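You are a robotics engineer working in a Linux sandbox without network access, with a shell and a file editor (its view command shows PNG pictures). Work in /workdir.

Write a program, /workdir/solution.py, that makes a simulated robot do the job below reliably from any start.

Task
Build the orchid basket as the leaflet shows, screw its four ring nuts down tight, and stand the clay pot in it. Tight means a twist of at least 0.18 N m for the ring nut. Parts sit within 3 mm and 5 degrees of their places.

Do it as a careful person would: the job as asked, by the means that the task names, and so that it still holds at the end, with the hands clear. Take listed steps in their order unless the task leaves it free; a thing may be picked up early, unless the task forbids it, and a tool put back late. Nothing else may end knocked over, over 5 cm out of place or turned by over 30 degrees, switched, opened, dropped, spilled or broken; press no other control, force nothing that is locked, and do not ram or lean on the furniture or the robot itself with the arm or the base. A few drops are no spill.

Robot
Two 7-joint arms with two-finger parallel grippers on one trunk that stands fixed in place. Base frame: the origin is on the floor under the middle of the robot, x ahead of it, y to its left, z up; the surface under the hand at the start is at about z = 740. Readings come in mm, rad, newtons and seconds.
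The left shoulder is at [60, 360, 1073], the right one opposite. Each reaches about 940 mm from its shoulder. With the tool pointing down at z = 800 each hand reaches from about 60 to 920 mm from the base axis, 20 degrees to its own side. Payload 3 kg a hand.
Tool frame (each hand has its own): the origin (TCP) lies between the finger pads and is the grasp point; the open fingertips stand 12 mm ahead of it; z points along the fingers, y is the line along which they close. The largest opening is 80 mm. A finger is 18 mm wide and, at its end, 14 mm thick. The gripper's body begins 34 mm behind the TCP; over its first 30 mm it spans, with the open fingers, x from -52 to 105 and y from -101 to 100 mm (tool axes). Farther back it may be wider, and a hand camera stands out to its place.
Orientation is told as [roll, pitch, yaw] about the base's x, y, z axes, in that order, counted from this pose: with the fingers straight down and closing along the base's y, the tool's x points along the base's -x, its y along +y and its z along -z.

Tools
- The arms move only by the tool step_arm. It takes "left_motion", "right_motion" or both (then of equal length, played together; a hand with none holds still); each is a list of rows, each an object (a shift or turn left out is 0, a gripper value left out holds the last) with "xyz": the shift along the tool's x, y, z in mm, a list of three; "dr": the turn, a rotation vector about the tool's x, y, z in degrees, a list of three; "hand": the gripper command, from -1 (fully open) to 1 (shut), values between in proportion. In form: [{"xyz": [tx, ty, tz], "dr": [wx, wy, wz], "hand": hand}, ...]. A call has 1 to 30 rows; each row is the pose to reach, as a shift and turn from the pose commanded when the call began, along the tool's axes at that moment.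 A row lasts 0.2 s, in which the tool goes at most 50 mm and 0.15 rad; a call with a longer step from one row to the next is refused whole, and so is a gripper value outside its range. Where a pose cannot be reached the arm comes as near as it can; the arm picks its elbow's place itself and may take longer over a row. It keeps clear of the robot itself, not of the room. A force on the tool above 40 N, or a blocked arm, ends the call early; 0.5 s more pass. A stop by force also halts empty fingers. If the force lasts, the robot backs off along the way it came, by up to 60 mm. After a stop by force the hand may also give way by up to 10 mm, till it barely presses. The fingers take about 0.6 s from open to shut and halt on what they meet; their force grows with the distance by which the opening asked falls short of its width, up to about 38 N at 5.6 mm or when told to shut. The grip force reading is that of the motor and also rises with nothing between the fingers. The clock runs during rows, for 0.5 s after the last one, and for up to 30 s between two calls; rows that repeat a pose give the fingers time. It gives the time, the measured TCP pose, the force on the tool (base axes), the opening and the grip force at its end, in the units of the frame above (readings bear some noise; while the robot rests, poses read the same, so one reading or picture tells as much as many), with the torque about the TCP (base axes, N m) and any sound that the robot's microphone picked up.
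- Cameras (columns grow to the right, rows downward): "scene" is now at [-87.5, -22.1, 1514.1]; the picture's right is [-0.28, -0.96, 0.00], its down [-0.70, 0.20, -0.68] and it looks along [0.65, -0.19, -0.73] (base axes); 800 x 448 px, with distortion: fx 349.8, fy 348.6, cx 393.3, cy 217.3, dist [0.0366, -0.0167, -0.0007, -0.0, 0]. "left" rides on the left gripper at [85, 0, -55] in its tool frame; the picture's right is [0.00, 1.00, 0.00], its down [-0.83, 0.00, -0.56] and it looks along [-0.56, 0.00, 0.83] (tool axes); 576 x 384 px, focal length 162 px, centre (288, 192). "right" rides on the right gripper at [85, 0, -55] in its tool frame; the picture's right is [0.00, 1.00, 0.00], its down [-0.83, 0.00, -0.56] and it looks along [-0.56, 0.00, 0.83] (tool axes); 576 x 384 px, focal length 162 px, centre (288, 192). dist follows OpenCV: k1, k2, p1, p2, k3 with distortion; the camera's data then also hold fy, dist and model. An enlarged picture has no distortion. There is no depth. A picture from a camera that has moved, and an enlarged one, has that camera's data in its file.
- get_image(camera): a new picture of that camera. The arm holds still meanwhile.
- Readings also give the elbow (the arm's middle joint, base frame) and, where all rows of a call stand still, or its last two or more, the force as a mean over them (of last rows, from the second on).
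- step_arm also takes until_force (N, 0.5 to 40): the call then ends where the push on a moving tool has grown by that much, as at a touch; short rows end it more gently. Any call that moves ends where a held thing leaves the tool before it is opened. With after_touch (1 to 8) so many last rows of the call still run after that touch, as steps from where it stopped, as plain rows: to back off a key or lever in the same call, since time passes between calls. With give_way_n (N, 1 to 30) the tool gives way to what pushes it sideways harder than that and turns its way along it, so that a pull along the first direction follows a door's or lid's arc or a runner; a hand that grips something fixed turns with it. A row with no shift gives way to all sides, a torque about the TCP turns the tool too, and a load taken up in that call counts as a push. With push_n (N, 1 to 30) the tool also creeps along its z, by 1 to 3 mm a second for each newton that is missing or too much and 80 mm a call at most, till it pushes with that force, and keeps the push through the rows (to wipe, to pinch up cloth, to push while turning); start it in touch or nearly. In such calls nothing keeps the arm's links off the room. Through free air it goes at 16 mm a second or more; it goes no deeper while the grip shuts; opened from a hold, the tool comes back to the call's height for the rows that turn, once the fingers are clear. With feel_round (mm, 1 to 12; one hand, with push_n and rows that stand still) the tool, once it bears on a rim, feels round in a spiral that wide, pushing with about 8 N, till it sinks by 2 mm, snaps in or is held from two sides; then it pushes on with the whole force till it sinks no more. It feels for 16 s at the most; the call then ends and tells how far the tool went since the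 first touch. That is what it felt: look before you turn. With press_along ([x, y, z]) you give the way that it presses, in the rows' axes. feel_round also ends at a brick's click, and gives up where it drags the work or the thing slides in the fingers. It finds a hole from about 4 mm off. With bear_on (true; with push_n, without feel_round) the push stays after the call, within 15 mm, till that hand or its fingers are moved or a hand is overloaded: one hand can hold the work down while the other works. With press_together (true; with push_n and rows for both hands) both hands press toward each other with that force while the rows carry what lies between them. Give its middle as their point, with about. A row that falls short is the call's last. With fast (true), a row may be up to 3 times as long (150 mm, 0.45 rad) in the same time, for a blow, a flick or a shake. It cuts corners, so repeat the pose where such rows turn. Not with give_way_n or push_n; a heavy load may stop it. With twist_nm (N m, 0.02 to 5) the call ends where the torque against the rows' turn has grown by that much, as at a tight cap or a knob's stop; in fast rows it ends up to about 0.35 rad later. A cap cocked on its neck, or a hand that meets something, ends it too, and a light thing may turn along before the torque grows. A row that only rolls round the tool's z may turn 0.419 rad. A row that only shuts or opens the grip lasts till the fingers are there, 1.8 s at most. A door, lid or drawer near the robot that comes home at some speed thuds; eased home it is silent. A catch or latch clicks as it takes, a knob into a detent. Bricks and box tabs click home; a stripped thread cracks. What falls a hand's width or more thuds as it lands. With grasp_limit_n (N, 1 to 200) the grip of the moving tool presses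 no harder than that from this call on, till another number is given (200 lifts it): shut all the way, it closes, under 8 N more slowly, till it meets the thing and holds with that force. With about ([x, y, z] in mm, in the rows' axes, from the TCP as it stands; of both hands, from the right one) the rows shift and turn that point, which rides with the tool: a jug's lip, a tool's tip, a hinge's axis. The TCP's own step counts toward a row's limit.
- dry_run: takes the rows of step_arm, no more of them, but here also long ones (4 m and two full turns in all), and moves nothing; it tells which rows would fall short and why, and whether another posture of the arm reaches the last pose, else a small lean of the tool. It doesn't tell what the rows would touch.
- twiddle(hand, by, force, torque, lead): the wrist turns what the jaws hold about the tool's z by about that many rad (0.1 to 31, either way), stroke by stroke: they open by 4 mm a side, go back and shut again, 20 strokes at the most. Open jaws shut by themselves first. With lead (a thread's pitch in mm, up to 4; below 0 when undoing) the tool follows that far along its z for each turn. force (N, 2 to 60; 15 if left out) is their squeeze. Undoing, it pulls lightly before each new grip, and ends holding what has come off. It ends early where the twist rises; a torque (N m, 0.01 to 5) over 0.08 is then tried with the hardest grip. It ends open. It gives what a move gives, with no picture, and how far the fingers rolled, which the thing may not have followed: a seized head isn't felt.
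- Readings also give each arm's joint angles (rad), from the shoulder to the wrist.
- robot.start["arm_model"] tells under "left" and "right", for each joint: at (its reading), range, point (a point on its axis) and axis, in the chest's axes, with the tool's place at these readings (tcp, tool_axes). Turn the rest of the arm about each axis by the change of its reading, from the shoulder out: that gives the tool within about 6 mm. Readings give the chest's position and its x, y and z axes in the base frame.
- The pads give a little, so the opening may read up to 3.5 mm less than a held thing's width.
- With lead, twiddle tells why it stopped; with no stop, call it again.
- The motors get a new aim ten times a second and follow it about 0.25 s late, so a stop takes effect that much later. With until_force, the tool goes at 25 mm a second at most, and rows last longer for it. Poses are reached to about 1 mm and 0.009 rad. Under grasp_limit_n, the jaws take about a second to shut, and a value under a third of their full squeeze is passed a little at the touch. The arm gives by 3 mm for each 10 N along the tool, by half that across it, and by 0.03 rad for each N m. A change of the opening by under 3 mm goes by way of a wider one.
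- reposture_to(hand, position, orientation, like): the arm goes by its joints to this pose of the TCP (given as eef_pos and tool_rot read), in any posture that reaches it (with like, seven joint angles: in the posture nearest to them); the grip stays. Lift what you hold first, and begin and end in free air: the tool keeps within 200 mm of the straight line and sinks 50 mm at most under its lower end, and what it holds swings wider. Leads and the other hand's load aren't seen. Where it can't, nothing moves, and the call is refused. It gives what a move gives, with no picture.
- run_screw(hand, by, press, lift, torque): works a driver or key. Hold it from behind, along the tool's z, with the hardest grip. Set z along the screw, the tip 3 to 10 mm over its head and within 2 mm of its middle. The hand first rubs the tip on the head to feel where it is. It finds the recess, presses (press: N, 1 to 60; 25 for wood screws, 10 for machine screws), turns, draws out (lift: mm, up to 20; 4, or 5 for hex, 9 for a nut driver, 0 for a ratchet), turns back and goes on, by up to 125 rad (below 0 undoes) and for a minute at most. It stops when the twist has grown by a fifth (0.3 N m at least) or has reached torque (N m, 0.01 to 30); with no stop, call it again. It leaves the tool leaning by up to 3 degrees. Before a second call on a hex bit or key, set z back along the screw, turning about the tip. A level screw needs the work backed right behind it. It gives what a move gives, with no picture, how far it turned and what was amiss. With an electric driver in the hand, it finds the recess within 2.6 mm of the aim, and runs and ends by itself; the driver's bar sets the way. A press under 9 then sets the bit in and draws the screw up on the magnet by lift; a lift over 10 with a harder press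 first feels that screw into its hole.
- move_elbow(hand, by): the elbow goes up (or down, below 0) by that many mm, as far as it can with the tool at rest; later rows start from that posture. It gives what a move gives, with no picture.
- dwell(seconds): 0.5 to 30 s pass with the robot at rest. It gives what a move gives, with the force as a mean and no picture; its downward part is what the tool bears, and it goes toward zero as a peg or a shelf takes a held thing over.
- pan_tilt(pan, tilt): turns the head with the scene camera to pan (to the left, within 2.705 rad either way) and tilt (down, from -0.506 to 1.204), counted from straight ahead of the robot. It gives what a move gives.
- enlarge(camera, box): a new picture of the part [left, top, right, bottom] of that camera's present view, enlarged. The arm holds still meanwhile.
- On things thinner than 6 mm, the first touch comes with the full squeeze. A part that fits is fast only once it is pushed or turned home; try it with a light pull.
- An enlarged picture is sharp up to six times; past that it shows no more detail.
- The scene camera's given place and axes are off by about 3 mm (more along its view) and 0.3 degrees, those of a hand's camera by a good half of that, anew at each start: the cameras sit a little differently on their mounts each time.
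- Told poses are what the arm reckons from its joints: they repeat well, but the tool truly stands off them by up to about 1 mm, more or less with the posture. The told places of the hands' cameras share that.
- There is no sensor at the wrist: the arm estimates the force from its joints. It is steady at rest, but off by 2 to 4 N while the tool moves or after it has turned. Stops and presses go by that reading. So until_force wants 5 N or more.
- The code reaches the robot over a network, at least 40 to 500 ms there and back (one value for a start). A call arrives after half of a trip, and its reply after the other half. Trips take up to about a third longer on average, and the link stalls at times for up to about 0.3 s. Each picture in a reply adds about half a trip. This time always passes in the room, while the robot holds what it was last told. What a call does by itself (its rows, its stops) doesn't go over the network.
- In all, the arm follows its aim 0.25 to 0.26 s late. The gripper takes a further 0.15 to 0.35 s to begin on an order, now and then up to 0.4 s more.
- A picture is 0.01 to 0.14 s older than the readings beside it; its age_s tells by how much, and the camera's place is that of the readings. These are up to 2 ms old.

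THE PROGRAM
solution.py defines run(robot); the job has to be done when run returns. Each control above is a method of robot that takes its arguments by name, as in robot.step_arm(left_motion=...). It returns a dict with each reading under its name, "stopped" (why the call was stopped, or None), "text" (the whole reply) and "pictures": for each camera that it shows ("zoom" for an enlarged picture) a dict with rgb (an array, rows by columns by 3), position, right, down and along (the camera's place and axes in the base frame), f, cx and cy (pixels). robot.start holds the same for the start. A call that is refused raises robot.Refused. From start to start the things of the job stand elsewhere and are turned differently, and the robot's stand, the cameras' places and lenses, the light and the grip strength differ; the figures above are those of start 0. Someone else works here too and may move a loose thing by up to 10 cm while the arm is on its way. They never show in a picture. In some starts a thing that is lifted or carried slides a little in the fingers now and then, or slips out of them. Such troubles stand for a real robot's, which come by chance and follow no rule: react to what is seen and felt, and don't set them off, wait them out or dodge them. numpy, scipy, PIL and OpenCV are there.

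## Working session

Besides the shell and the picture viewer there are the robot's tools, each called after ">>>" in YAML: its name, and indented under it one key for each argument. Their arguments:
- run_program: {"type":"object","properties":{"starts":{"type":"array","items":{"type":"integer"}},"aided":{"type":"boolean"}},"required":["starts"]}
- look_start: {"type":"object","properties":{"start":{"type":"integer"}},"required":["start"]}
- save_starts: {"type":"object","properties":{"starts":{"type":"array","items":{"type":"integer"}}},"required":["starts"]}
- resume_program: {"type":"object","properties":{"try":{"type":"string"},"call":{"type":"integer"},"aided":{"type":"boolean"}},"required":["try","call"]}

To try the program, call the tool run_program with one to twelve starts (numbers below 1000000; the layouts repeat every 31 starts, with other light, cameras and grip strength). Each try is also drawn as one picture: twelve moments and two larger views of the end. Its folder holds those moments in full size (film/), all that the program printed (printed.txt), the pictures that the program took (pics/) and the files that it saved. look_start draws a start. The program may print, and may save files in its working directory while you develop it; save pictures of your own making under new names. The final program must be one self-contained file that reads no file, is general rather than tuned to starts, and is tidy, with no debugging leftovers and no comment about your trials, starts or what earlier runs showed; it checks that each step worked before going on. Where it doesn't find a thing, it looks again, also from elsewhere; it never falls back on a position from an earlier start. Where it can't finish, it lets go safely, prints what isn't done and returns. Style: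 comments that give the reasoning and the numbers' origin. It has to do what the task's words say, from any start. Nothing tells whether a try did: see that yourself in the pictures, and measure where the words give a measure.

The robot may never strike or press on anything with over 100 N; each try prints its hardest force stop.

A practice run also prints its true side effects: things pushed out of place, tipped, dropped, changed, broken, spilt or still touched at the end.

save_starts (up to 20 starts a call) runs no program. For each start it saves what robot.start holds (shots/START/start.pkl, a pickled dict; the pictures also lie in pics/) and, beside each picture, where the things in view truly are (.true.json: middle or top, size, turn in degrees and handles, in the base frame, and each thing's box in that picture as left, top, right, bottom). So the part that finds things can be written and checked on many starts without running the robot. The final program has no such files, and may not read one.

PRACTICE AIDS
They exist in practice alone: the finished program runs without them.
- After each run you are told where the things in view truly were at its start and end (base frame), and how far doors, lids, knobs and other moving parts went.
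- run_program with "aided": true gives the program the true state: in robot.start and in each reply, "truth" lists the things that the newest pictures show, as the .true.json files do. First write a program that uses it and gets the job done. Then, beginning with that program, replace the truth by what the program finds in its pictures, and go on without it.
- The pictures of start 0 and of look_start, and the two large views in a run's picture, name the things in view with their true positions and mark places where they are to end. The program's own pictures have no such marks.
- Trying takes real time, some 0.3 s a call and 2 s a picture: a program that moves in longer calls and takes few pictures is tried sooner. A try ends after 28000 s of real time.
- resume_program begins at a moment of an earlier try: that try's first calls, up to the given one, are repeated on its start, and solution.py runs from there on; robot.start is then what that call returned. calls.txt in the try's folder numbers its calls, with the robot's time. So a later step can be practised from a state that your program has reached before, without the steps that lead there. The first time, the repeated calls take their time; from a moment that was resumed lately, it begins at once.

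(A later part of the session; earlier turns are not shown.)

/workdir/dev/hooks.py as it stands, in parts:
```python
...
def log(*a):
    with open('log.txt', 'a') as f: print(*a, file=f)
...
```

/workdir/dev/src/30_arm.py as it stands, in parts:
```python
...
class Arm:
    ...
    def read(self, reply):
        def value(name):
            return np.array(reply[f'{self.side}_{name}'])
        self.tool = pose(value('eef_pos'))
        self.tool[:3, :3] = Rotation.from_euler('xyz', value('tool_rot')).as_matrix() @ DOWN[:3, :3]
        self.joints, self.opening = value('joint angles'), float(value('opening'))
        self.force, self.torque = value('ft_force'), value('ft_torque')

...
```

>>> run_program:
  starts: [100,101,102,103,104,105,106,107,108,109,110,111]
  aided: true

```text
start 100: the program ran to its end; ended at 1474 s after 946 calls; force stops 1, the hardest at 40 N; side effects: none; picture: runs/029_start100/film.png
truly, at the start (base frame, mm): basket floor middle [638.0, -99.0, 792.0], turned -84.0 degrees; dark slat middle [530.0, 148.0, 748.0], turned -84.0 degrees; dark slat middle [587.0, 91.0, 748.0], turned -88.0 degrees; pale slat middle [770.0, -202.0, 748.0], turned 90.0 degrees; pale slat middle [570.0, -336.0, 748.0], turned -93.0 degrees; dark slat middle [648.0, 88.0, 748.0], turned 108.0 degrees; dark slat middle [472.0, 156.0, 748.0], turned 83.0 degrees; pale slat middle [618.0, -335.0, 748.0], turned -96.0 degrees; pale slat middle [696.0, -292.0, 748.0], turned -76.0 degrees; dark slat middle [723.0, 142.0, 748.0], turned -86.0 degrees; dark slat middle [770.0, 140.0, 748.0], turned -86.0 degrees; clay pot middle [812.0, -431.0, 785.0], turned 165.0 degrees; ring nut middle [467.0, -108.0, 761.0], turned 48.0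 degrees; ring nut middle [426.0, -170.0, 761.0], turned -127.0 degrees; ring nut middle [469.0, -348.0, 761.0], turned 30.0 degrees; ring nut middle [500.0, -198.0, 761.0], turned 77.0 degrees
truly, at the end (base frame, mm): basket floor middle [439.0, -27.0, 792.0], turned -131.0 degrees; dark slat middle [396.0, -76.0, 796.0], turned 139.0 degrees; dark slat middle [396.0, -76.0, 764.0], turned 139.0 degrees; pale slat middle [489.0, -70.0, 812.0], turned 49.0 degrees; pale slat middle [389.0, 16.0, 780.0], turned 49.0 degrees; dark slat middle [482.0, 23.0, 796.0], turned -41.0 degrees; dark slat middle [482.0, 23.0, 764.0], turned -41.0 degrees; pale slat middle [489.0, -70.0, 780.0], turned -131.0 degrees; pale slat middle [389.0, 16.0, 812.0], turned 49.0 degrees; dark slat middle [396.0, -76.0, 828.0], turned 139.0 degrees; dark slat middle [482.0, 23.0, 828.0], turned 139.0 degrees; clay pot middle [438.0, -26.0, 809.0], turned -57.0 degrees; ring nut middle [532.0, -20.0, 857.0], turned 111.0 degrees; ring nut middle [432.0, 66.0, 857.0], turned -103.0 degrees; ring nut middle [346.0, -33.0, 857.0], turned 75.0 degrees; ring nut middle [446.0, -120.0, 857.0], turned 79.0 degrees
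Trying again: the right arm was stopped (stopped in row 1 (right hand): the force on the tool passed its limit at 40 N (the readings are from after the stop); the commanded pose is now the measured one)
The basket is built.

start 101: the program ran to its end; ended at 1783 s after 899 calls; force stops 0; side effects: none; picture: runs/029_start101/film.png
truly, at the start (base frame, mm): basket floor middle [697.0, -94.0, 792.0], turned -83.0 degrees; dark slat middle [505.0, 133.0, 748.0], turned -74.0 degrees; dark slat middle [575.0, 150.0, 748.0], turned -82.0 degrees; pale slat middle [532.0, -349.0, 748.0], turned -92.0 degrees; pale slat middle [573.0, -293.0, 748.0], turned -88.0 degrees; dark slat middle [637.0, 120.0, 748.0], turned -89.0 degrees; dark slat middle [675.0, 118.0, 748.0], turned -88.0 degrees; pale slat middle [436.0, -270.0, 748.0], turned 61.0 degrees; pale slat middle [647.0, -368.0, 748.0], turned 113.0 degrees; dark slat middle [733.0, 130.0, 748.0], turned -94.0 degrees; dark slat middle [778.0, 109.0, 748.0], turned -91.0 degrees; clay pot middle [804.0, -419.0, 785.0], turned -128.0 degrees; ring nut middle [632.0, -217.0, 761.0], turned -88.0 degrees; ring nut middle [419.0, 170.0, 761.0], turned -16.0 degrees; ring nut middle [555.0, -135.0, 761.0], turned 131.0 degrees; ring nut middle [437.0, -103.0, 761.0], turned -23.0 degrees
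truly, at the end (base frame, mm): basket floor middle [504.0, -29.0, 792.0], turned -114.0 degrees; dark slat middle [477.0, -89.0, 764.0], turned 156.0 degrees; dark slat middle [477.0, -90.0, 796.0], turned 156.0 degrees; pale slat middle [564.0, -56.0, 780.0], turned 66.0 degrees; pale slat middle [443.0, -3.0, 780.0], turned -114.0 degrees; dark slat middle [530.0, 31.0, 764.0], turned -24.0 degrees; dark slat middle [530.0, 31.0, 796.0], turned -24.0 degrees; pale slat middle [564.0, -56.0, 812.0], turned -114.0 degrees; pale slat middle [444.0, -3.0, 812.0], turned -114.0 degrees; dark slat middle [478.0, -89.0, 828.0], turned 156.0 degrees; dark slat middle [530.0, 31.0, 828.0], turned -24.0 degrees; clay pot middle [503.0, -30.0, 809.0], turned 28.0 degrees; ring nut middle [538.0, -116.0, 857.0], turned -78.0 degrees; ring nut middle [591.0, 5.0, 857.0], turned 96.0 degrees; ring nut middle [417.0, -64.0, 857.0], turned -68.0 degrees; ring nut middle [470.0, 57.0, 857.0], turned -96.0 degrees
Trying again: the hand met something on its way down to the dark part
The basket is built.

start 102: the program ran to its end; ended at 1607 s after 781 calls; force stops 0; side effects: none; picture: runs/029_start102/film.png
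truly, at the start (base frame, mm): basket floor middle [665.0, -156.0, 792.0], turned -78.0 degrees; dark slat middle [420.0, 55.0, 748.0], turned -69.0 degrees; dark slat middle [623.0, 45.0, 748.0], turned 158.0 degrees; pale slat middle [568.0, -428.0, 748.0], turned -97.0 degrees; pale slat middle [371.0, -335.0, 748.0], turned -67.0 degrees; dark slat middle [475.0, -144.0, 748.0], turned -48.0 degrees; dark slat middle [729.0, 73.0, 748.0], turned -91.0 degrees; pale slat middle [650.0, -462.0, 748.0], turned 63.0 degrees; pale slat middle [747.0, -418.0, 748.0], turned -88.0 degrees; dark slat middle [780.0, 48.0, 748.0], turned -89.0 degrees; dark slat middle [824.0, 55.0, 748.0], turned -88.0 degrees; clay pot middle [890.0, -469.0, 785.0], turned 31.0 degrees; ring nut middle [615.0, 167.0, 761.0], turned -140.0 degrees; ring nut middle [505.0, -301.0, 761.0], turned -88.0 degrees; ring nut middle [667.0, -280.0, 761.0], turned 5.0 degrees; ring nut middle [814.0, -102.0, 761.0], turned -27.0 degrees
truly, at the end (base frame, mm): basket floor middle [467.0, -27.0, 792.0], turned -79.0 degrees; dark slat middle [479.0, -92.0, 796.0], turned -169.0 degrees; dark slat middle [479.0, -92.0, 764.0], turned 11.0 degrees; pale slat middle [402.0, -39.0, 780.0], turned -79.0 degrees; pale slat middle [531.0, -14.0, 812.0], turned -79.0 degrees; dark slat middle [454.0, 38.0, 764.0], turned -169.0 degrees; dark slat middle [454.0, 37.0, 796.0], turned -169.0 degrees; pale slat middle [531.0, -15.0, 780.0], turned 101.0 degrees; pale slat middle [402.0, -39.0, 812.0], turned 101.0 degrees; dark slat middle [479.0, -92.0, 828.0], turned -169.0 degrees; dark slat middle [454.0, 37.0, 828.0], turned -169.0 degrees; clay pot middle [890.0, -469.0, 785.0], turned 31.0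 degrees; ring nut middle [465.0, -10.0, 771.0], turned -41.0 degrees; ring nut middle [389.0, 25.0, 858.0], turned -166.0 degrees; ring nut middle [544.0, -79.0, 858.0], turned 173.0 degrees; ring nut middle [519.0, 50.0, 858.0], turned -173.0 degrees
Trying again: the floor part slipped out of the fingers
Trying again: the nut is not on its rod
Trying again: the nut is not on its rod
Trying again: no nut part is to be had
Trying again: no nut part is to be had
Trying again: no nut part is to be had
Trying again: no nut part is to be had
Trying again: no nut part is to be had
Trying again: no nut part is to be had
Trying again: no nut part is to be had
Trying again: no nut part is to be had
Not done: 4 nuts to screw tight, 1 pot to stand in the middle

start 103: the program ran to its end; ended at 645 s after 340 calls; force stops 0; side effects: none; picture: runs/029_start103/film.png
truly, at the start (base frame, mm): basket floor middle [644.0, -181.0, 792.0], turned -106.0 degrees; dark slat middle [537.0, 74.0, 748.0], turned 93.0 degrees; dark slat middle [420.0, -11.0, 748.0], turned -76.0 degrees; pale slat middle [535.0, -399.0, 748.0], turned -87.0 degrees; pale slat middle [404.0, -379.0, 748.0], turned -109.0 degrees; dark slat middle [586.0, 102.0, 748.0], turned 96.0 degrees; dark slat middle [641.0, 82.0, 748.0], turned -97.0 degrees; pale slat middle [651.0, -337.0, 748.0], turned -173.0 degrees; pale slat middle [767.0, -277.0, 748.0], turned -89.0 degrees; dark slat middle [706.0, 77.0, 748.0], turned -79.0 degrees; dark slat middle [881.0, 142.0, 748.0], turned -149.0 degrees; clay pot middle [809.0, -443.0, 785.0], turned -36.0 degrees; ring nut middle [409.0, -197.0, 761.0], turned -138.0 degrees; ring nut middle [677.0, -50.0, 761.0], turned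 -161.0 degrees; ring nut middle [498.0, -85.0, 761.0], turned -96.0 degrees; ring nut middle [492.0, -245.0, 761.0], turned -102.0 degrees
truly, at the end (base frame, mm): basket floor middle [457.0, -14.0, 792.0], turned -106.0 degrees; dark slat middle [475.0, 50.0, 796.0], turned 164.0 degrees; dark slat middle [478.0, 277.0, 748.0], turned -30.0 degrees; pale slat middle [393.0, 4.0, 780.0], turned -106.0 degrees; pale slat middle [521.0, -31.0, 812.0], turned -105.0 degrees; dark slat middle [475.0, 50.0, 764.0], turned 165.0 degrees; dark slat middle [439.0, -77.0, 764.0], turned -15.0 degrees; pale slat middle [521.0, -31.0, 780.0], turned -106.0 degrees; pale slat middle [767.0, -277.0, 748.0], turned -89.0 degrees; dark slat middle [439.0, -77.0, 796.0], turned -15.0 degrees; dark slat middle [881.0, 142.0, 748.0], turned -149.0 degrees; clay pot middle [809.0, -443.0, 785.0], turned -36.0 degrees; ring nut middle [409.0, -197.0, 761.0], turned -138.0 degrees; ring nut middle [677.0, -50.0, 761.0], turned -161.0 degrees; ring nut middle [482.0, -174.0, 761.0], turned -96.0 degrees; ring nut middle [492.0, -245.0, 761.0], turned -102.0 degrees
Trying again: the hand met something on its way down to the pale part
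Trying again: the hand met something on its way down to the pale part
Trying again: the hand met something on its way down to the pale part
Trying again: the hand met something on its way down to the pale part
Trying again: the hand met something on its way down to the pale part
Trying again: the hand met something on its way down to the pale part
Trying again: the hand met something on its way down to the pale part
Trying again: the hand met something on its way down to the pale part
Not done: 3 slats to put on, 4 nuts to screw tight, 1 pot to stand in the middle

start 104: the program ran to its end; ended at 1382 s after 901 calls; force stops 0; side effects: none; picture: runs/029_start104/film.png
truly, at the start (base frame, mm): basket floor middle [640.0, -93.0, 792.0], turned 104.0 degrees; dark slat middle [537.0, 160.0, 748.0], turned -100.0 degrees; dark slat middle [625.0, 115.0, 748.0], turned -90.0 degrees; pale slat middle [504.0, -386.0, 748.0], turned -66.0 degrees; pale slat middle [615.0, -380.0, 748.0], turned -103.0 degrees; dark slat middle [679.0, 133.0, 748.0], turned -97.0 degrees; dark slat middle [741.0, 148.0, 748.0], turned -98.0 degrees; pale slat middle [680.0, -376.0, 748.0], turned -94.0 degrees; pale slat middle [800.0, -240.0, 748.0], turned -98.0 degrees; dark slat middle [592.0, 155.0, 748.0], turned -88.0 degrees; dark slat middle [804.0, 162.0, 748.0], turned 95.0 degrees; clay pot middle [835.0, -413.0, 785.0], turned 115.0 degrees; ring nut middle [761.0, -78.0, 761.0], turned -107.0 degrees; ring nut middle [793.0, 13.0, 761.0], turned -8.0 degrees; ring nut middle [433.0, -51.0, 761.0], turned 163.0 degrees; ring nut middle [575.0, -263.0, 761.0], turned -31.0 degrees
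truly, at the end (base frame, mm): basket floor middle [516.0, -56.0, 792.0], turned 70.0 degrees; dark slat middle [494.0, -119.0, 764.0], turned 161.0 degrees; dark slat middle [494.0, -119.0, 828.0], turned 161.0 degrees; pale slat middle [453.0, -35.0, 780.0], turned -109.0 degrees; pale slat middle [578.0, -78.0, 780.0], turned -109.0 degrees; dark slat middle [538.0, 6.0, 764.0], turned 160.0 degrees; dark slat middle [494.0, -119.0, 796.0], turned 161.0 degrees; pale slat middle [578.0, -79.0, 812.0], turned -109.0 degrees; pale slat middle [454.0, -35.0, 812.0], turned -110.0 degrees; dark slat middle [538.0, 5.0, 828.0], turned 160.0 degrees; dark slat middle [538.0, 5.0, 796.0], turned -20.0 degrees; clay pot middle [516.0, -58.0, 809.0], turned -83.0 degrees; ring nut middle [556.0, -141.0, 857.0], turned -78.0 degrees; ring nut middle [432.0, -96.0, 857.0], turned -104.0 degrees; ring nut middle [600.0, -16.0, 857.0], turned 105.0 degrees; ring nut middle [476.0, 28.0, 857.0], turned 96.0 degrees
Trying again: the basket is not where it was
Trying again: the basket is not where it was
Trying again: the left arm did not arrive (None)
The basket is built.

start 105: the program ran to its end; ended at 1452 s after 661 calls; force stops 0; side effects: none; picture: runs/029_start105/film.png
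truly, at the start (base frame, mm): basket floor middle [650.0, -160.0, 792.0], turned -90.0 degrees; dark slat middle [449.0, 71.0, 748.0], turned -57.0 degrees; dark slat middle [571.0, 69.0, 748.0], turned -77.0 degrees; pale slat middle [520.0, -437.0, 748.0], turned -91.0 degrees; pale slat middle [466.0, -330.0, 748.0], turned -79.0 degrees; dark slat middle [772.0, -154.0, 748.0], turned -88.0 degrees; dark slat middle [661.0, 77.0, 748.0], turned -88.0 degrees; pale slat middle [630.0, -337.0, 748.0], turned -94.0 degrees; pale slat middle [675.0, -394.0, 748.0], turned -89.0 degrees; dark slat middle [584.0, -43.0, 748.0], turned 4.0 degrees; dark slat middle [754.0, 103.0, 748.0], turned 84.0 degrees; clay pot middle [787.0, -487.0, 785.0], turned 154.0 degrees; ring nut middle [568.0, -357.0, 761.0], turned 15.0 degrees; ring nut middle [534.0, -156.0, 761.0], turned -39.0 degrees; ring nut middle [394.0, -325.0, 761.0], turned 128.0 degrees; ring nut middle [435.0, -78.0, 761.0], turned -36.0 degrees
truly, at the end (base frame, mm): basket floor middle [459.0, 122.0, 792.0], turned -93.0 degrees; dark slat middle [462.0, 188.0, 796.0], turned -3.0 degrees; dark slat middle [462.0, 188.0, 828.0], turned 177.0 degrees; pale slat middle [525.0, 119.0, 812.0], turned -93.0 degrees; pale slat middle [393.0, 125.0, 812.0], turned -93.0 degrees; dark slat middle [456.0, 57.0, 828.0], turned -3.0 degrees; dark slat middle [456.0, 56.0, 764.0], turned -2.0 degrees; pale slat middle [525.0, 119.0, 780.0], turned 88.0 degrees; pale slat middle [393.0, 125.0, 780.0], turned -92.0 degrees; dark slat middle [462.0, 188.0, 764.0], turned 177.0 degrees; dark slat middle [456.0, 56.0, 796.0], turned 177.0 degrees; clay pot middle [787.0, -487.0, 785.0], turned 154.0 degrees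; ring nut middle [429.0, 127.0, 771.0], turned 2.0 degrees; ring nut middle [390.0, 59.0, 858.0], turned -165.0 degrees; ring nut middle [396.0, 191.0, 858.0], turned 24.0 degrees; ring nut middle [522.0, 53.0, 858.0], turned 19.0 degrees
Trying again: the nut is not on its rod
Trying again: the nut part is not where it was
Trying again: no nut part is to be had
Trying again: no nut part is to be had
Trying again: no nut part is to be had
Trying again: the nut part is not where it was
Trying again: no nut part is to be had
Trying again: the nut part is not where it was
Trying again: no nut part is to be had
Not done: 4 nuts to screw tight, 1 pot to stand in the middle

start 106: the program ran to its end; ended at 1014 s after 493 calls; force stops 0; side effects: none; picture: runs/029_start106/film.png
truly, at the start (base frame, mm): basket floor middle [697.0, -226.0, 792.0], turned 74.0 degrees; dark slat middle [450.0, -156.0, 748.0], turned 116.0 degrees; dark slat middle [542.0, 33.0, 748.0], turned -24.0 degrees; pale slat middle [553.0, -462.0, 748.0], turned 106.0 degrees; pale slat middle [709.0, -535.0, 748.0], turned 39.0 degrees; dark slat middle [658.0, -4.0, 748.0], turned -97.0 degrees; dark slat middle [704.0, 55.0, 748.0], turned -92.0 degrees; pale slat middle [415.0, -434.0, 748.0], turned -108.0 degrees; pale slat middle [717.0, -415.0, 748.0], turned 171.0 degrees; dark slat middle [770.0, 34.0, 748.0], turned -96.0 degrees; dark slat middle [833.0, -6.0, 748.0], turned -83.0 degrees; clay pot middle [875.0, -524.0, 785.0], turned -4.0 degrees; ring nut middle [564.0, -174.0, 761.0], turned 154.0 degrees; ring nut middle [596.0, -64.0, 761.0], turned -164.0 degrees; ring nut middle [831.0, -268.0, 761.0], turned -4.0 degrees; ring nut middle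 [563.0, -232.0, 761.0], turned -96.0 degrees
truly, at the end (base frame, mm): basket floor middle [461.0, 38.0, 792.0], turned 68.0 degrees; dark slat middle [436.0, -23.0, 764.0], turned 158.0 degrees; dark slat middle [485.0, 100.0, 764.0], turned -22.0 degrees; pale slat middle [522.0, 14.0, 780.0], turned 68.0 degrees; pale slat middle [399.0, 64.0, 812.0], turned 68.0 degrees; dark slat middle [486.0, 100.0, 796.0], turned -22.0 degrees; dark slat middle [436.0, -22.0, 796.0], turned -22.0 degrees; pale slat middle [522.0, 14.0, 812.0], turned 68.0 degrees; pale slat middle [400.0, 63.0, 780.0], turned -112.0 degrees; dark slat middle [485.0, 100.0, 828.0], turned -22.0 degrees; dark slat middle [436.0, -22.0, 828.0], turned -22.0 degrees; clay pot middle [875.0, -524.0, 785.0], turned -4.0 degrees; ring nut middle [424.0, 124.0, 858.0], turned -163.0 degrees; ring nut middle [497.0, -47.0, 858.0], turned -2.0 degrees; ring nut middle [744.0, -220.0, 747.0], turned 144.0 degrees; ring nut middle [375.0, 2.0, 858.0], turned 14.0 degrees
Trying again: the right arm did not arrive (stopped in row 8 (right hand): the held thing left the tool; the commanded pose is now the measured one)
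Trying again: the nut part is not where it was
Trying again: the nut part is not where it was
Trying again: the nut part is not where it was
Trying again: the nut part is not where it was
Trying again: the nut part is not where it was
Trying again: the nut part is not where it was
Trying again: the nut part is not where it was
Not done: 4 nuts to screw tight, 1 pot to stand in the middle

start 107: the program ran to its end; ended at 1528 s after 868 calls; force stops 0; side effects: none; picture: runs/029_start107/film.png
truly, at the start (base frame, mm): basket floor middle [647.0, -130.0, 792.0], turned -90.0 degrees; dark slat middle [406.0, 4.0, 748.0], turned 52.0 degrees; dark slat middle [578.0, 167.0, 748.0], turned -88.0 degrees; pale slat middle [472.0, -343.0, 748.0], turned -82.0 degrees; pale slat middle [552.0, -363.0, 748.0], turned 115.0 degrees; dark slat middle [639.0, 152.0, 748.0], turned -97.0 degrees; dark slat middle [766.0, -221.0, 748.0], turned 100.0 degrees; pale slat middle [620.0, -329.0, 748.0], turned -91.0 degrees; pale slat middle [700.0, -391.0, 748.0], turned -88.0 degrees; dark slat middle [449.0, 179.0, 748.0], turned -81.0 degrees; dark slat middle [716.0, 119.0, 748.0], turned 90.0 degrees; clay pot middle [830.0, -410.0, 785.0], turned 158.0 degrees; ring nut middle [418.0, -264.0, 761.0], turned 46.0 degrees; ring nut middle [449.0, -198.0, 761.0], turned -87.0 degrees; ring nut middle [525.0, -135.0, 761.0], turned -61.0 degrees; ring nut middle [503.0, -4.0, 761.0], turned 54.0 degrees
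truly, at the end (base frame, mm): basket floor middle [584.0, -3.0, 792.0], turned -123.0 degrees; dark slat middle [549.0, -58.0, 796.0], turned 147.0 degrees; dark slat middle [620.0, 53.0, 796.0], turned -33.0 degrees; pale slat middle [529.0, 33.0, 812.0], turned -123.0 degrees; pale slat middle [640.0, -38.0, 780.0], turned 57.0 degrees; dark slat middle [620.0, 53.0, 764.0], turned -33.0 degrees; dark slat middle [620.0, 53.0, 828.0], turned 147.0 degrees; pale slat middle [529.0, 33.0, 780.0], turned -123.0 degrees; pale slat middle [640.0, -38.0, 812.0], turned 57.0 degrees; dark slat middle [549.0, -58.0, 828.0], turned 147.0 degrees; dark slat middle [549.0, -58.0, 764.0], turned 147.0 degrees; clay pot middle [584.0, -3.0, 809.0], turned -55.0 degrees; ring nut middle [676.0, 17.0, 857.0], turned 112.0 degrees; ring nut middle [565.0, 89.0, 857.0], turned -67.0 degrees; ring nut middle [493.0, -22.0, 857.0], turned -89.0 degrees; ring nut middle [604.0, -94.0, 857.0], turned 87.0 degrees
The basket is built.

start 108: the program ran to its end; ended at 985 s after 499 calls; force stops 0; side effects: none; picture: runs/029_start108/film.png
truly, at the start (base frame, mm): basket floor middle [716.0, -176.0, 792.0], turned 96.0 degrees; dark slat middle [410.0, 104.0, 748.0], turned 60.0 degrees; dark slat middle [621.0, 157.0, 748.0], turned -100.0 degrees; pale slat middle [466.0, -404.0, 748.0], turned 65.0 degrees; pale slat middle [461.0, -154.0, 748.0], turned -151.0 degrees; dark slat middle [675.0, 115.0, 748.0], turned -90.0 degrees; dark slat middle [724.0, 65.0, 748.0], turned -85.0 degrees; pale slat middle [673.0, -383.0, 748.0], turned -78.0 degrees; pale slat middle [581.0, -347.0, 748.0], turned 78.0 degrees; dark slat middle [784.0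, 145.0, 748.0], turned -93.0 degrees; dark slat middle [834.0, 124.0, 748.0], turned -90.0 degrees; clay pot middle [811.0, -347.0, 785.0], turned 90.0 degrees; ring nut middle [471.0, -57.0, 761.0], turned 141.0 degrees; ring nut middle [585.0, -123.0, 761.0], turned 111.0 degrees; ring nut middle [540.0, 29.0, 761.0], turned 162.0 degrees; ring nut middle [658.0, -42.0, 761.0], turned -91.0 degrees
truly, at the end (base frame, mm): basket floor middle [451.0, 48.0, 792.0], turned 92.0 degrees; dark slat middle [454.0, -18.0, 764.0], turned 2.0 degrees; dark slat middle [450.0, 114.0, 764.0], turned -178.0 degrees; pale slat middle [386.0, 45.0, 812.0], turned 92.0 degrees; pale slat middle [386.0, 45.0, 780.0], turned 92.0 degrees; dark slat middle [454.0, -18.0, 796.0], turned -178.0 degrees; dark slat middle [449.0, 113.0, 796.0], turned 2.0 degrees; pale slat middle [518.0, 50.0, 812.0], turned 92.0 degrees; pale slat middle [518.0, 50.0, 780.0], turned 92.0 degrees; dark slat middle [453.0, -19.0, 828.0], turned -178.0 degrees; dark slat middle [449.0, 113.0, 828.0], turned 2.0 degrees; clay pot middle [811.0, -347.0, 785.0], turned 90.0 degrees; ring nut middle [505.0, -201.0, 761.0], turned -174.0 degrees; ring nut middle [359.0, 154.0, 747.0], turned -85.0 degrees; ring nut middle [520.0, -16.0, 858.0], turned 16.0 degrees; ring nut middle [454.0, 243.0, 747.0], turned 48.0 degrees
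Trying again: the nut is not on its rod
Trying again: the nut is not on its rod
Trying again: the nut part is not where it was
Trying again: the nut part is not where it was
Trying again: the nut part is not where it was
Trying again: the nut part is not where it was
Trying again: the nut part is not where it was
Trying again: the nut part is not where it was
Not done: 4 nuts to screw tight, 1 pot to stand in the middle

start 109: the program ran to its end; ended at 1433 s after 651 calls; force stops 0; side effects: none; picture: runs/029_start109/film.png
truly, at the start (base frame, mm): basket floor middle [665.0, -84.0, 792.0], turned -106.0 degrees; dark slat middle [577.0, 168.0, 748.0], turned -97.0 degrees; dark slat middle [647.0, 141.0, 748.0], turned -105.0 degrees; pale slat middle [376.0, -195.0, 748.0], turned 114.0 degrees; pale slat middle [632.0, -423.0, 748.0], turned -86.0 degrees; dark slat middle [501.0, -93.0, 748.0], turned 76.0 degrees; dark slat middle [735.0, 156.0, 748.0], turned -93.0 degrees; pale slat middle [684.0, -349.0, 748.0], turned -92.0 degrees; pale slat middle [751.0, -290.0, 748.0], turned -95.0 degrees; dark slat middle [819.0, -33.0, 748.0], turned -90.0 degrees; dark slat middle [856.0, 208.0, 748.0], turned 127.0 degrees; clay pot middle [907.0, -429.0, 785.0], turned -37.0 degrees; ring nut middle [393.0, 6.0, 761.0], turned -144.0 degrees; ring nut middle [612.0, -228.0, 761.0], turned -65.0 degrees; ring nut middle [804.0, -258.0, 761.0], turned -134.0 degrees; ring nut middle [551.0, -228.0, 761.0], turned 174.0 degrees
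truly, at the end (base frame, mm): basket floor middle [433.0, 57.0, 792.0], turned -114.0 degrees; dark slat middle [407.0, -3.0, 764.0], turned -24.0 degrees; dark slat middle [459.0, 117.0, 796.0], turned -24.0 degrees; pale slat middle [373.0, 84.0, 812.0], turned 66.0 degrees; pale slat middle [493.0, 31.0, 812.0], turned 66.0 degrees; dark slat middle [460.0, 118.0, 764.0], turned 156.0 degrees; dark slat middle [406.0, -3.0, 796.0], turned -24.0 degrees; pale slat middle [373.0, 84.0, 780.0], turned -114.0 degrees; pale slat middle [493.0, 31.0, 780.0], turned -114.0 degrees; dark slat middle [460.0, 117.0, 828.0], turned -24.0 degrees; dark slat middle [407.0, -3.0, 828.0], turned 156.0 degrees; clay pot middle [907.0, -429.0, 785.0], turned -37.0 degrees; ring nut middle [467.0, -30.0, 858.0], turned -173.0 degrees; ring nut middle [399.0, 144.0, 858.0], turned -159.0 degrees; ring nut middle [346.0, 24.0, 858.0], turned 19.0 degrees; ring nut middle [512.0, 279.0, 747.0], turned -85.0 degrees
Trying again: the dark part is not where it was
Trying again: the nut is not on its rod
Trying again: the nut part is not where it was
Trying again: the fingers did not close on the nut part
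Trying again: the fingers did not close on the nut part
Trying again: the nut part is not where it was
Trying again: the nut part is not where it was
Trying again: the nut part is not where it was
Trying again: the nut part is not where it was
Trying again: the nut part is not where it was
Not done: 4 nuts to screw tight, 1 pot to stand in the middle

start 110: the program ran to its end; ended at 1353 s after 918 calls; force stops 0; side effects: none; picture: runs/029_start110/film.png
truly, at the start (base frame, mm): basket floor middle [676.0, -135.0, 792.0], turned 106.0 degrees; dark slat middle [428.0, 111.0, 748.0], turned -15.0 degrees; dark slat middle [578.0, 150.0, 748.0], turned 112.0 degrees; pale slat middle [555.0, -331.0, 748.0], turned -90.0 degrees; pale slat middle [946.0, -371.0, 748.0], turned -21.0 degrees; dark slat middle [685.0, 110.0, 748.0], turned -93.0 degrees; dark slat middle [725.0, 115.0, 748.0], turned -90.0 degrees; pale slat middle [672.0, -331.0, 748.0], turned -89.0 degrees; pale slat middle [723.0, -356.0, 748.0], turned -98.0 degrees; dark slat middle [488.0, -45.0, 748.0], turned 120.0 degrees; dark slat middle [789.0, 61.0, 748.0], turned -114.0 degrees; clay pot middle [465.0, -286.0, 785.0], turned 71.0 degrees; ring nut middle [520.0, -154.0, 761.0], turned 159.0 degrees; ring nut middle [796.0, -303.0, 761.0], turned -27.0 degrees; ring nut middle [671.0, 2.0, 761.0], turned 170.0 degrees; ring nut middle [623.0, -344.0, 761.0], turned -114.0 degrees
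truly, at the end (base frame, mm): basket floor middle [410.0, -4.0, 792.0], turned 84.0 degrees; dark slat middle [403.0, -70.0, 764.0], turned 175.0 degrees; dark slat middle [416.0, 61.0, 764.0], turned -5.0 degrees; pale slat middle [344.0, 2.0, 812.0], turned -95.0 degrees; pale slat middle [475.0, -10.0, 812.0], turned 84.0 degrees; dark slat middle [416.0, 62.0, 796.0], turned 175.0 degrees; dark slat middle [404.0, -70.0, 828.0], turned 174.0 degrees; pale slat middle [344.0, 2.0, 780.0], turned 85.0 degrees; pale slat middle [475.0, -10.0, 780.0], turned -96.0 degrees; dark slat middle [403.0, -69.0, 796.0], turned -6.0 degrees; dark slat middle [416.0, 61.0, 828.0], turned -6.0 degrees; clay pot middle [409.0, -5.0, 809.0], turned -130.0 degrees; ring nut middle [351.0, 68.0, 857.0], turned 138.0 degrees; ring nut middle [482.0, 55.0, 857.0], turned 54.0 degrees; ring nut middle [338.0, -63.0, 857.0], turned -68.0 degrees; ring nut middle [469.0, -76.0, 857.0], turned -81.0 degrees
The basket is built.

start 111: the program ran to its end; ended at 675 s after 361 calls; force stops 0; side effects: none; picture: runs/029_start111/film.png
truly, at the start (base frame, mm): basket floor middle [710.0, -72.0, 792.0], turned -97.0 degrees; dark slat middle [391.0, 38.0, 748.0], turned 48.0 degrees; dark slat middle [526.0, 79.0, 748.0], turned -62.0 degrees; pale slat middle [505.0, -145.0, 748.0], turned 50.0 degrees; pale slat middle [543.0, -313.0, 748.0], turned 112.0 degrees; dark slat middle [677.0, 148.0, 748.0], turned -91.0 degrees; dark slat middle [728.0, 146.0, 748.0], turned -88.0 degrees; pale slat middle [611.0, -314.0, 748.0], turned -92.0 degrees; pale slat middle [714.0, -261.0, 748.0], turned -87.0 degrees; dark slat middle [769.0, 122.0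, 748.0], turned -92.0 degrees; dark slat middle [883.0, 184.0, 748.0], turned 48.0 degrees; clay pot middle [835.0, -412.0, 785.0], turned -117.0 degrees; ring nut middle [666.0, -216.0, 761.0], turned 103.0 degrees; ring nut middle [830.0, 48.0, 761.0], turned 150.0 degrees; ring nut middle [567.0, -440.0, 761.0], turned -29.0 degrees; ring nut middle [771.0, -196.0, 761.0], turned 126.0 degrees
truly, at the end (base frame, mm): basket floor middle [522.0, 26.0, 792.0], turned -103.0 degrees; dark slat middle [507.0, -39.0, 764.0], turned -13.0 degrees; dark slat middle [538.0, 89.0, 796.0], turned -13.0 degrees; pale slat middle [587.0, 10.0, 780.0], turned 76.0 degrees; pale slat middle [458.0, 40.0, 780.0], turned 76.0 degrees; dark slat middle [538.0, 89.0, 764.0], turned -13.0 degrees; dark slat middle [507.0, -39.0, 796.0], turned -13.0 degrees; pale slat middle [458.0, 41.0, 812.0], turned -103.0 degrees; pale slat middle [586.0, 10.0, 812.0], turned -103.0 degrees; dark slat middle [537.0, 89.0, 828.0], turned -13.0 degrees; dark slat middle [507.0, -38.0, 828.0], turned -13.0 degrees; clay pot middle [835.0, -412.0, 785.0], turned -117.0 degrees; ring nut middle [443.0, -24.0, 858.0], turned 2.0 degrees; ring nut middle [830.0, 48.0, 761.0], turned 150.0 degrees; ring nut middle [599.0, -386.0, 747.0], turned -157.0 degrees; ring nut middle [572.0, -54.0, 858.0], turned -4.0 degrees
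Trying again: the nut part is not seen in the hand
Trying again: the nut part did not come down on the table
Trying again: the nut part did not come down on the table
Trying again: the nut part did not come down on the table
Trying again: the nut part did not come down on the table
Trying again: the nut part slipped out of the fingers
While clearing away: the right elbow did not swing (stopped (right hand): the held thing left the tool; the commanded pose is now the measured one)
Not done: 4 nuts to screw tight, 1 pot to stand in the middle
```

```bash
cd /workdir/runs; for d in 029_*; do echo $d $(tail -1 $d/log.txt); done; for s in 102 105 108 109 111 106; do echo == $s; awk '/ add_nut t/{p=1} p' 029_start$s/log.txt | grep -E 'find_held|find_nut|!!|carry_out' | head -13 | cut -c1-135; done
```

```text
029_start100 end real 4247
029_start101 end real 5090
029_start102 end real 2861
029_start103 end real 896
029_start104 end real 4200
029_start105 end real 2670
029_start106 end real 2082
029_start107 end real 4452
029_start108 end real 1759
029_start109 end real 2589
029_start110 end real 4159
029_start111 end real 1437
== 102
300 carry_out l nut [615.3 167.1  39.8] o24 tilt 0 
310    find_held [ 3.7 -0.9 24.8  0.  -0.  -0.6] q 0.73 d[ -2.8  -1.5 -18.6] dyaw 0.8 tilt 0
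325 !! find_nut Trouble('the nut is not on its rod') q 0.65 [464.2 -33.2 740.   -0.    0.  104.5]
355 carry_out r nut [ 504.5 -301.9  -88.8] o24 tilt 0 
370    find_held [ 3.5  0.  23.1  0.  -0.   0.8] q 0.66 d[  1.9  -0.7 -17.7] dyaw -0.9 tilt 0
385 !! find_nut Trouble('the nut is not on its rod') q 0.72 [463.9 -33.9 740.   -0.    0.  104.8]
414 carry_out r nut [ 667.  -280.8    5.3] o24 tilt 0 
425    find_held [ 2.9  0.1 23.9  0.  -0.   0.1] q 0.63 d[  2.3  -1.  -17.3] dyaw -0.5 tilt 0
434    find_nut q 0.75 z 843.9 d[  1.   -0.6 -18.1] dyaw 0.6 tilt 0
457 carry_out r nut [615.2 -75.6  25.3] o27 tilt 16 [707.1 -25.   25.3]
468 carry_out r nut [707.1 -25.   25.3] o24 tilt 0 
478    find_held [ 3.3 -0.7 23.8  0.   0.   0.7] q 0.70 d[  2.2   0.7 -17.1] dyaw -1.6 tilt 1
487    find_nut q 0.74 z 844.3 d[  1.6  -0.2 -17.7] dyaw 1.0 tilt 0
== 105
265 carry_out l nut [435.7 -76.7 -33.7] o24 tilt 0 
276    find_held [ 2.6 -0.3 24.  -0.  -0.  -0.1] q 0.79 d[ -1.3  -0.1 -19.1] dyaw 0.2 tilt 0
285    find_nut q 0.73 z 843.7 d[ -1.1  -0.1 -18.3] dyaw -0.5 tilt 0
308 carry_out r nut [ 534.4 -157.2  -45.2] o24 tilt 0 
319    find_held [ 2.8  0.2 25.2  0.  -0.  -0.2] q 0.64 d[  2.3   0.2 -18.8] dyaw -0.9 tilt 0
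328    find_nut q 0.69 z 842.2 d[  1.3  -0.6 -19.8] dyaw 0.6 tilt 0
351 carry_out r nut [ 567.7 -358.8   16.9] o24 tilt 0 
361    find_held [ 2.6  1.2 25.   0.  -0.   0.3] q 0.65 d[  3.3   0.1 -18.5] dyaw 0.1 tilt 1
376 !! find_nut Trouble('the nut is not on its rod') q 0.64 [464.1 120.9 740.   -0.   -0.   88.7]
405 carry_out l nut [538.1 290.2  -5.5] o39 tilt 0 [706.7 200.   -5.5]
407 !! look_round Trouble('the nut part is not where it was') q 0.31 [528.8 283.7 740.    0.   -0.  -89.8]
439 carry_out r nut [ 394.1 -325.8  -54.9] o24 tilt 16 [ 456.7 -325.   -54.9]
451 carry_out r nut [ 456.7 -325.   -54.9] o24 tilt 0 
== 108
299 carry_out l nut [605.2  25.6 -12.9] o24 tilt 0 
312    find_held [  3.1  -0.4  25.5   0.    0.  178.7] q 0.67 d[ -2.1  -1.4 -19. ] dyaw 0.8 tilt 0
321    find_nut q 0.71 z 842.4 d[ -0.9  -0.7 -19.6] dyaw 1.3 tilt 0
344 carry_out r nut [ 585.1 -123.4  -68.9] o24 tilt 0 
358    find_held [   4.4   -0.6   23.1   -0.    -0.  -179.2] q 0.71 d[  3.9   1.1 -17.5] dyaw -1.0 tilt 0
373 !! find_nut Trouble('the nut is not on its rod') q 0.78 [451.5  47.5 740.    0.    0.   91.8]
384 carry_out r nut [656.3 -41.3  84.5] o24 tilt 0 
397    find_held [ 4.6 -0.8 23.9  0.   0.   0.7] q 0.69 d[  3.3   1.5 -18. ] dyaw -1.0 tilt 0
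412 !! find_nut Trouble('the nut is not on its rod') q 0.79 [451.8  47.7 740.   -0.   -0.   91.8]
421 carry_out l nut [444.  254.5 -45.4] o24 tilt 0 
426 carry_out l nut [ 444.9  250.9 -103.6] o24 tilt 0 
430 !! look_round Trouble('the nut part is not where it was') q 0.44 [443.9 250.  740.   -0.    0.  -67.8]
440 carry_out l nut [444.7 253.  -58.1] o24 tilt 0 
== 109
280 carry_out l nut [349.8 -76.3  38.6] o24 tilt 0 
290    find_held [ 1.8 -0.  25.7 -0.  -0.   0.7] q 0.75 d[ -2.   -0.3 -19.5] dyaw -0.1 tilt 0
299    find_nut q 0.67 z 841.8 d[ -1.   -0.5 -20.2] dyaw -0.3 tilt 0
322 carry_out r nut [ 550.9 -227.    -8. ] o24 tilt 0 
335    find_held [ 4.5 -0.3 23.2  0.   0.  -1.1] q 0.67 d[  3.9   2.  -16.1] dyaw 1.3 tilt 1
352 !! find_nut Trouble('the nut is not on its rod') q 0.8 [434.5  55.5 740.   -0.    0.   71.7]
374 carry_out r nut [ 611.1 -226.1  -63.7] o24 tilt 0 
386    find_held [ 4.4 -0.9 22.5  0.   0.   0.2] q 0.73 d[  2.6   1.9 -16.5] dyaw -0.7 tilt 0
395    find_nut q 0.74 z 843.8 d[  1.7   1.1 -18.2] dyaw -0.2 tilt 0
418 carry_out r nut [ 802.5 -258.4   47.7] o28 tilt 0 
428    find_held [ 3.3 -0.8 24.   0.  -0.   1. ] q 0.71 d[  1.7   2.2 -17.5] dyaw -0.8 tilt 1
439    find_nut q 0.74 z 843.8 d[  1.4   1.6 -18.2] dyaw 1.7 tilt 0
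462 carry_out l nut [426.6 183.9 -68.7] o36 tilt 32 [479.2 225.  -68.7]
== 111
248 carry_out r nut [ 666.2 -217.2  -77.1] o24 tilt 0 
260    find_held [ 2.6 -0.2 23.7 -0.  -0.  -0.1] q 0.79 d[  2.6   0.7 -18.5] dyaw -0.1 tilt 1
269    find_nut q 0.77 z 843.8 d[  1.4   0.5 -18.2] dyaw -0.8 tilt 0
292 carry_out r nut [ 770.3 -196.7  -54. ] o24 tilt 0 
302    find_held [ 2.2 -0.3 24.7  0.  -0.   0.3] q 0.76 d[  2.   -0.2 -18.5] dyaw -0.3 tilt 0
311    find_nut q 0.76 z 843.5 d[  0.9  -0.  -18.5] dyaw 1.2 tilt 0
334 carry_out r nut [ 566.3 -440.6  -29.4] o33 tilt 0 
345 !! find_held Trouble('the nut part is not seen in the hand') q 0.37 [ 468.1  102.7  870.9   -0.2   -0.  -167. ]
349 !! recover Trouble('the nut part did not come down on the table') q 0 [0. 0. 0. 0. 0. 0.]
352 !! recover Trouble('the nut part did not come down on the table') q 0 [0. 0. 0. 0. 0. 0.]
355 !! recover Trouble('the nut part did not come down on the table') q 0 [0. 0. 0. 0. 0. 0.]
358 !! recover Trouble('the nut part did not come down on the table') q 0 [0. 0. 0. 0. 0. 0.]
360 !! recover Trouble('the nut part slipped out of the fingers') q 0 [0. 0. 0. 0. 0. 0.]
== 106
266 carry_out r nut [595.8 -64.6  16.1] o24 tilt 0 
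276    find_held [ 2.1 -0.8 25.1  0.  -0.  -0.6] q 0.67 d[  2.    0.1 -18.9] dyaw -0.2 tilt 1
285    find_nut q 0.78 z 844.8 d[  1.9  -0.4 -17.2] dyaw 0.2 tilt 0
308 carry_out r nut [ 563.8 -174.2  153.3] o28 tilt 0 
318    find_held [ 4.6  0.8 23.5  0.  -0.   1. ] q 0.72 d[  2.6   0.3 -17.6] dyaw -0.4 tilt 1
327    find_nut q 0.78 z 843.2 d[  0.3  -0.4 -19.8] dyaw -0.0 tilt 0
350 carry_out r nut [ 562.  -233.1  -96.5] o24 tilt 0 
360    find_held [   1.3    0.1   24.5   -0.    -0.  -179.2] q 0.68 d[  1.4  -0.2 -18.6] dyaw -0.6 tilt 0
369    find_nut q 0.73 z 843.7 d[  0.8   0.  -18.3] dyaw 0.6 tilt 0
392 carry_out r nut [ 831.2 -269.8  -25.2] o33 tilt 0 
394 carry_out r nut [ 829.8 -268.3   -0.3] o24 tilt 0 
402 !! add_nut Trouble('the right arm did not arrive (stopped in row 8 (right hand): the held thing left the tool; the commanded pose i
414 carry_out r nut [ 750.  -209.3   90.9] o24 tilt 0 
```

```bash
cd /workdir/runs; python - <<'EOF'
import re,glob
for d in sorted(glob.glob('029_*')):
    L=open(d+'/calls.log').read().split('\n'); log=open(d+'/log.txt').read().split('\n')
    for i,l in enumerate(L):
        if "'pu'" in l:
            n=int(l.split()[0])
            f=lambda l:[float(x) for x in re.search(r'\[([^\]]*)\]',l).group(1).split()]
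            F=lambda l:[float(x) for x in re.search(r'F \[([^\]]*)\]',l).group(1).split()]
            held=[x for x in log if 'find_held' in x and int(x.split()[0])<n][-1]
            bas=[x for x in log if 'look_at_basket' in x and int(x.split()[0])<n][-1]
            nxt=[x for x in log if 'find_nut' in x and int(x.split()[0])>n][0]
            dn=[float(x) for x in re.search(r'd\[([^\]]*)\]',held).group(1).split()]; db=[float(x) for x in re.search(r'd\[([^\]]*)\]',bas).group(1).split()]
            print(d[-3:],n,l.split()[3],'held',f(held)[:3],'rel',[round(a-b,1) for a,b in zip(dn[:2],db[:2])],'dz',round(dn[2]+21,1),'touch',f(L[i-1])[2],'after',f(l)[2],'Fz',F(l)[2],'MISS' if '!!' in nxt else '')
EOF
```

```text
100 288 r held [2.0, 0.7, 24.4] rel [2.1, -0.1] dz 2.7 touch 868.9 after 868.4 Fz 4.1 
100 341 l held [1.8, -0.3, 25.4] rel [-0.8, -0.4] dz 1.8 touch 870.9 after 868.4 Fz -2.2 
100 390 r held [3.5, 1.1, 24.6] rel [1.7, -0.8] dz 3.1 touch 872.3 after 868.9 Fz 4.3 
100 432 r held [1.2, 1.2, 25.5] rel [3.1, -0.2] dz 2.0 touch 870.3 after 868.9 Fz 3.0 
101 321 l held [1.6, -0.3, 25.3] rel [-1.5, -2.4] dz 1.8 touch 871.7 after 868.3 Fz 5.2 
101 367 r held [2.7, 0.2, 24.8] rel [1.6, -0.3] dz 2.9 touch 868.7 after 868.2 Fz 3.6 
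101 409 r held [3.3, 0.3, 22.9] rel [3.2, -1.0] dz 3.4 touch 870.0 after 867.8 Fz 5.5 
101 451 r held [3.2, 0.5, 23.9] rel [2.3, -0.2] dz 3.0 touch 868.0 after 867.4 Fz 4.8 
102 314 l held [3.7, -0.9, 24.8] rel [-3.2, -1.5] dz 2.4 touch 871.4 after 871.6 Fz 6.2 MISS
102 374 r held [3.5, 0.0, 23.1] rel [2.1, -0.9] dz 3.3 touch 871.5 after 871.4 Fz 4.9 MISS
102 429 r held [2.9, 0.1, 23.9] rel [2.3, -1.4] dz 3.7 touch 871.7 after 868.3 Fz 5.3 
102 482 r held [3.3, -0.7, 23.8] rel [3.4, 0.6] dz 3.9 touch 871.4 after 868.6 Fz 3.3 
102 535 r held [1.6, -0.3, 25.3] rel [0.4, -0.9] dz 2.1 touch 868.6 after 868.1 Fz 5.7 
104 271 l held [2.5, 0.3, 25.1] rel [-1.1, -1.4] dz 2.2 touch 871.2 after 867.8 Fz 3.9 
104 314 r held [4.1, -1.3, 24.2] rel [2.9, 0.4] dz 3.1 touch 871.2 after 868.2 Fz 1.5 
104 356 r held [4.3, -1.3, 26.2] rel [0.6, -0.3] dz 1.0 touch 869.1 after 868.5 Fz 3.5 
104 411 l held [1.9, 0.4, 24.8] rel [-1.4, 0.2] dz 2.1 touch 871.2 after 867.8 Fz 5.2 
105 280 l held [2.6, -0.3, 24.0] rel [-1.8, -0.5] dz 1.9 touch 868.0 after 867.2 Fz 5.9 
105 323 r held [2.8, 0.2, 25.2] rel [1.5, 1.4] dz 2.2 touch 872.0 after 868.5 Fz 4.5 
105 365 r held [2.6, 1.2, 25.0] rel [3.4, 1.2] dz 2.5 touch 871.7 after 871.5 Fz 2.3 MISS
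105 470 r held [4.3, 0.6, 24.2] rel [3.3, 0.8] dz 2.8 touch 871.1 after 868.2 Fz 3.7 
106 280 r held [2.1, -0.8, 25.1] rel [1.7, 0.2] dz 2.1 touch 868.9 after 868.9 Fz 5.1 
106 322 r held [4.6, 0.8, 23.5] rel [3.9, 0.5] dz 3.4 touch 871.6 after 868.4 Fz 6.6 
106 364 r held [1.3, 0.1, 24.5] rel [2.0, 0.2] dz 2.4 touch 871.1 after 867.9 Fz 2.4 
107 285 r held [3.6, 0.5, 23.5] rel [2.4, -0.3] dz 3.0 touch 868.1 after 867.3 Fz 6.4 
107 331 r held [1.5, 0.4, 26.0] rel [1.0, -0.4] dz 1.3 touch 869.4 after 869.0 Fz 2.5 
107 374 r held [3.5, 0.5, 24.0] rel [2.7, -0.4] dz 3.0 touch 871.6 after 868.3 Fz 3.4 
107 427 r held [2.6, -0.1, 25.0] rel [1.8, -0.9] dz 2.0 touch 868.5 after 868.1 Fz 3.7 
108 316 l held [3.1, -0.4, 25.5] rel [-3.1, -1.1] dz 2.0 touch 868.6 after 868.0 Fz 5.7 
108 362 r held [4.4, -0.6, 23.1] rel [3.4, 1.1] dz 3.5 touch 871.1 after 871.3 Fz 4.0 MISS
108 401 r held [4.6, -0.8, 23.9] rel [2.8, 1.4] dz 3.0 touch 871.9 after 871.7 Fz 3.6 MISS
109 294 l held [1.8, -0.0, 25.7] rel [-2.1, 0.6] dz 1.5 touch 868.8 after 868.1 Fz 7.0 
109 339 r held [4.5, -0.3, 23.2] rel [3.7, 1.9] dz 4.9 touch 871.9 after 872.1 Fz 5.0 MISS
109 390 r held [4.4, -0.9, 22.5] rel [2.8, 1.8] dz 4.5 touch 870.8 after 868.0 Fz 5.3 
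109 432 r held [3.3, -0.8, 24.0] rel [2.0, 1.5] dz 3.5 touch 871.5 after 868.1 Fz 5.5 
110 294 l held [3.0, 1.1, 26.5] rel [-0.2, 1.6] dz 1.2 touch 871.8 after 871.5 Fz 3.3 
110 340 r held [2.6, 0.2, 24.5] rel [2.4, 0.4] dz 2.9 touch 870.8 after 868.8 Fz 4.1 
110 384 r held [2.3, 0.1, 22.6] rel [3.3, 1.4] dz 4.1 touch 871.4 after 868.0 Fz 4.3 
110 438 r held [2.1, -0.2, 23.6] rel [2.7, 0.1] dz 2.8 touch 870.8 after 868.0 Fz 4.8 
111 264 r held [2.6, -0.2, 23.7] rel [3.1, 1.5] dz 2.5 touch 868.4 after 868.1 Fz 6.1 
111 306 r held [2.2, -0.3, 24.7] rel [2.2, 1.0] dz 2.5 touch 869.1 after 868.5 Fz 2.9 
```

```bash
cd /workdir/runs; grep -h -E 'turn_home True' 029_*/log.txt | cut -c1-100; grep -h 'centre_pot [TF]' 029_*/log.txt | cut -c1-200; sed -n '/^def nut_shape/,/^def pot_shape/p' ../dev/src/10_fit.py
```

```text
554    turn_home True open 8.2 turned 11.49 F [-3.  -5.9 22.3] z 859.2
648    turn_home True open 7.5 turned 11.31 F [-3.4 -6.4 23. ] z 859.4
787    turn_home True open 6.5 turned 12.38 F [-4.2  4.6 22.9] z 859.3
906    turn_home True open 7.5 turned 11.42 F [ 3.1  2.1 25.1] z 859.3
573    turn_home True open 6.9 turned 11.50 F [-3.9 -5.  24.5] z 859.7
667    turn_home True open 6.9 turned 11.29 F [-2.3 -1.  23.3] z 860.0
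766    turn_home True open 7.2 turned 11.46 F [-3.4 -0.4 19.3] z 859.8
862    turn_home True open 7.2 turned 11.27 F [-4.3 -5.  20.6] z 859.9
530    turn_home True open 8.7 turned 11.43 F [-3.6  5.9 20.7] z 859.6
679    turn_home True open 7.0 turned 11.30 F [ 2.6  1.9 19.7] z 859.7
776    turn_home True open 7.2 turned 11.40 F [-3.3  2.4 22.1] z 859.7
876    turn_home True open 7.0 turned 11.53 F [ 1.   1.8 21.8] z 859.6
550    turn_home True open 6.9 turned 11.29 F [-1.8 -0.9 21.5] z 860.2
648    turn_home True open 6.9 turned 11.35 F [-4.7 -5.4 20.8] z 860.2
749    turn_home True open 6.3 turned 11.36 F [-2.8 -0.5 21.1] z 860.1
845    turn_home True open 8.1 turned 11.37 F [-4.3 -4.7 23.2] z 860.2
564    turn_home True open 7.3 turned 11.30 F [ 1.4 -3.  20.5] z 859.5
659    turn_home True open 8.2 turned 11.39 F [-1.4 -5.6 26.1] z 859.5
768    turn_home True open 5.9 turned 11.71 F [-3.4 -0.1 21.5] z 859.2
896    turn_home True open 8.6 turned 12.33 F [-3.3 -5.8 25.5] z 859.4
943    centre_pot False [  0.5   6.2 155.9] q0.68
945    centre_pot True [ 0. -0.  0.] q0.62 [-0.6  1.4 24. ] q0.74
895    centre_pot False [  1.    6.3 155.2] q0.67
897    centre_pot True [0. 0. 0.] q0.63 [-1.1  0.4 24. ] q0.76
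900    centre_pot True [-0.  0.  0.] q0.67 [-1.1 -0.6 24. ] q0.77
865    centre_pot True [ 0. -0.  0.] q0.63 [-0.7 -0.3 24. ] q0.73
916    centre_pot True [0. 0. 0.] q0.69 [-0.6  0.1 24. ] q0.77
def nut_shape():
    """A ring nut over the middle of its base, with the ring in its xz plane."""
    shape = Shape()
    base = [(9.6, 0), (9.6, 7), (7, 12)]
    shape.bodies.append((lathe(base, count=32), WARM))
    shape.lines += [circle(radius, height * UP) for radius, height in base[1:]]
    ring = circle(12.5, (0, 0, 0), 40)[:, [0, 2, 1]] + RING_AT * UP
    shape.rings.append((ring, 2.8))
    shape.boxes += [((0, 0, 4), (6.5, 6.5, 4))] + [(at, (2.1, 2.4, 2.1)) for at in ring[1::2]]
    return shape


def pot_shape():
```

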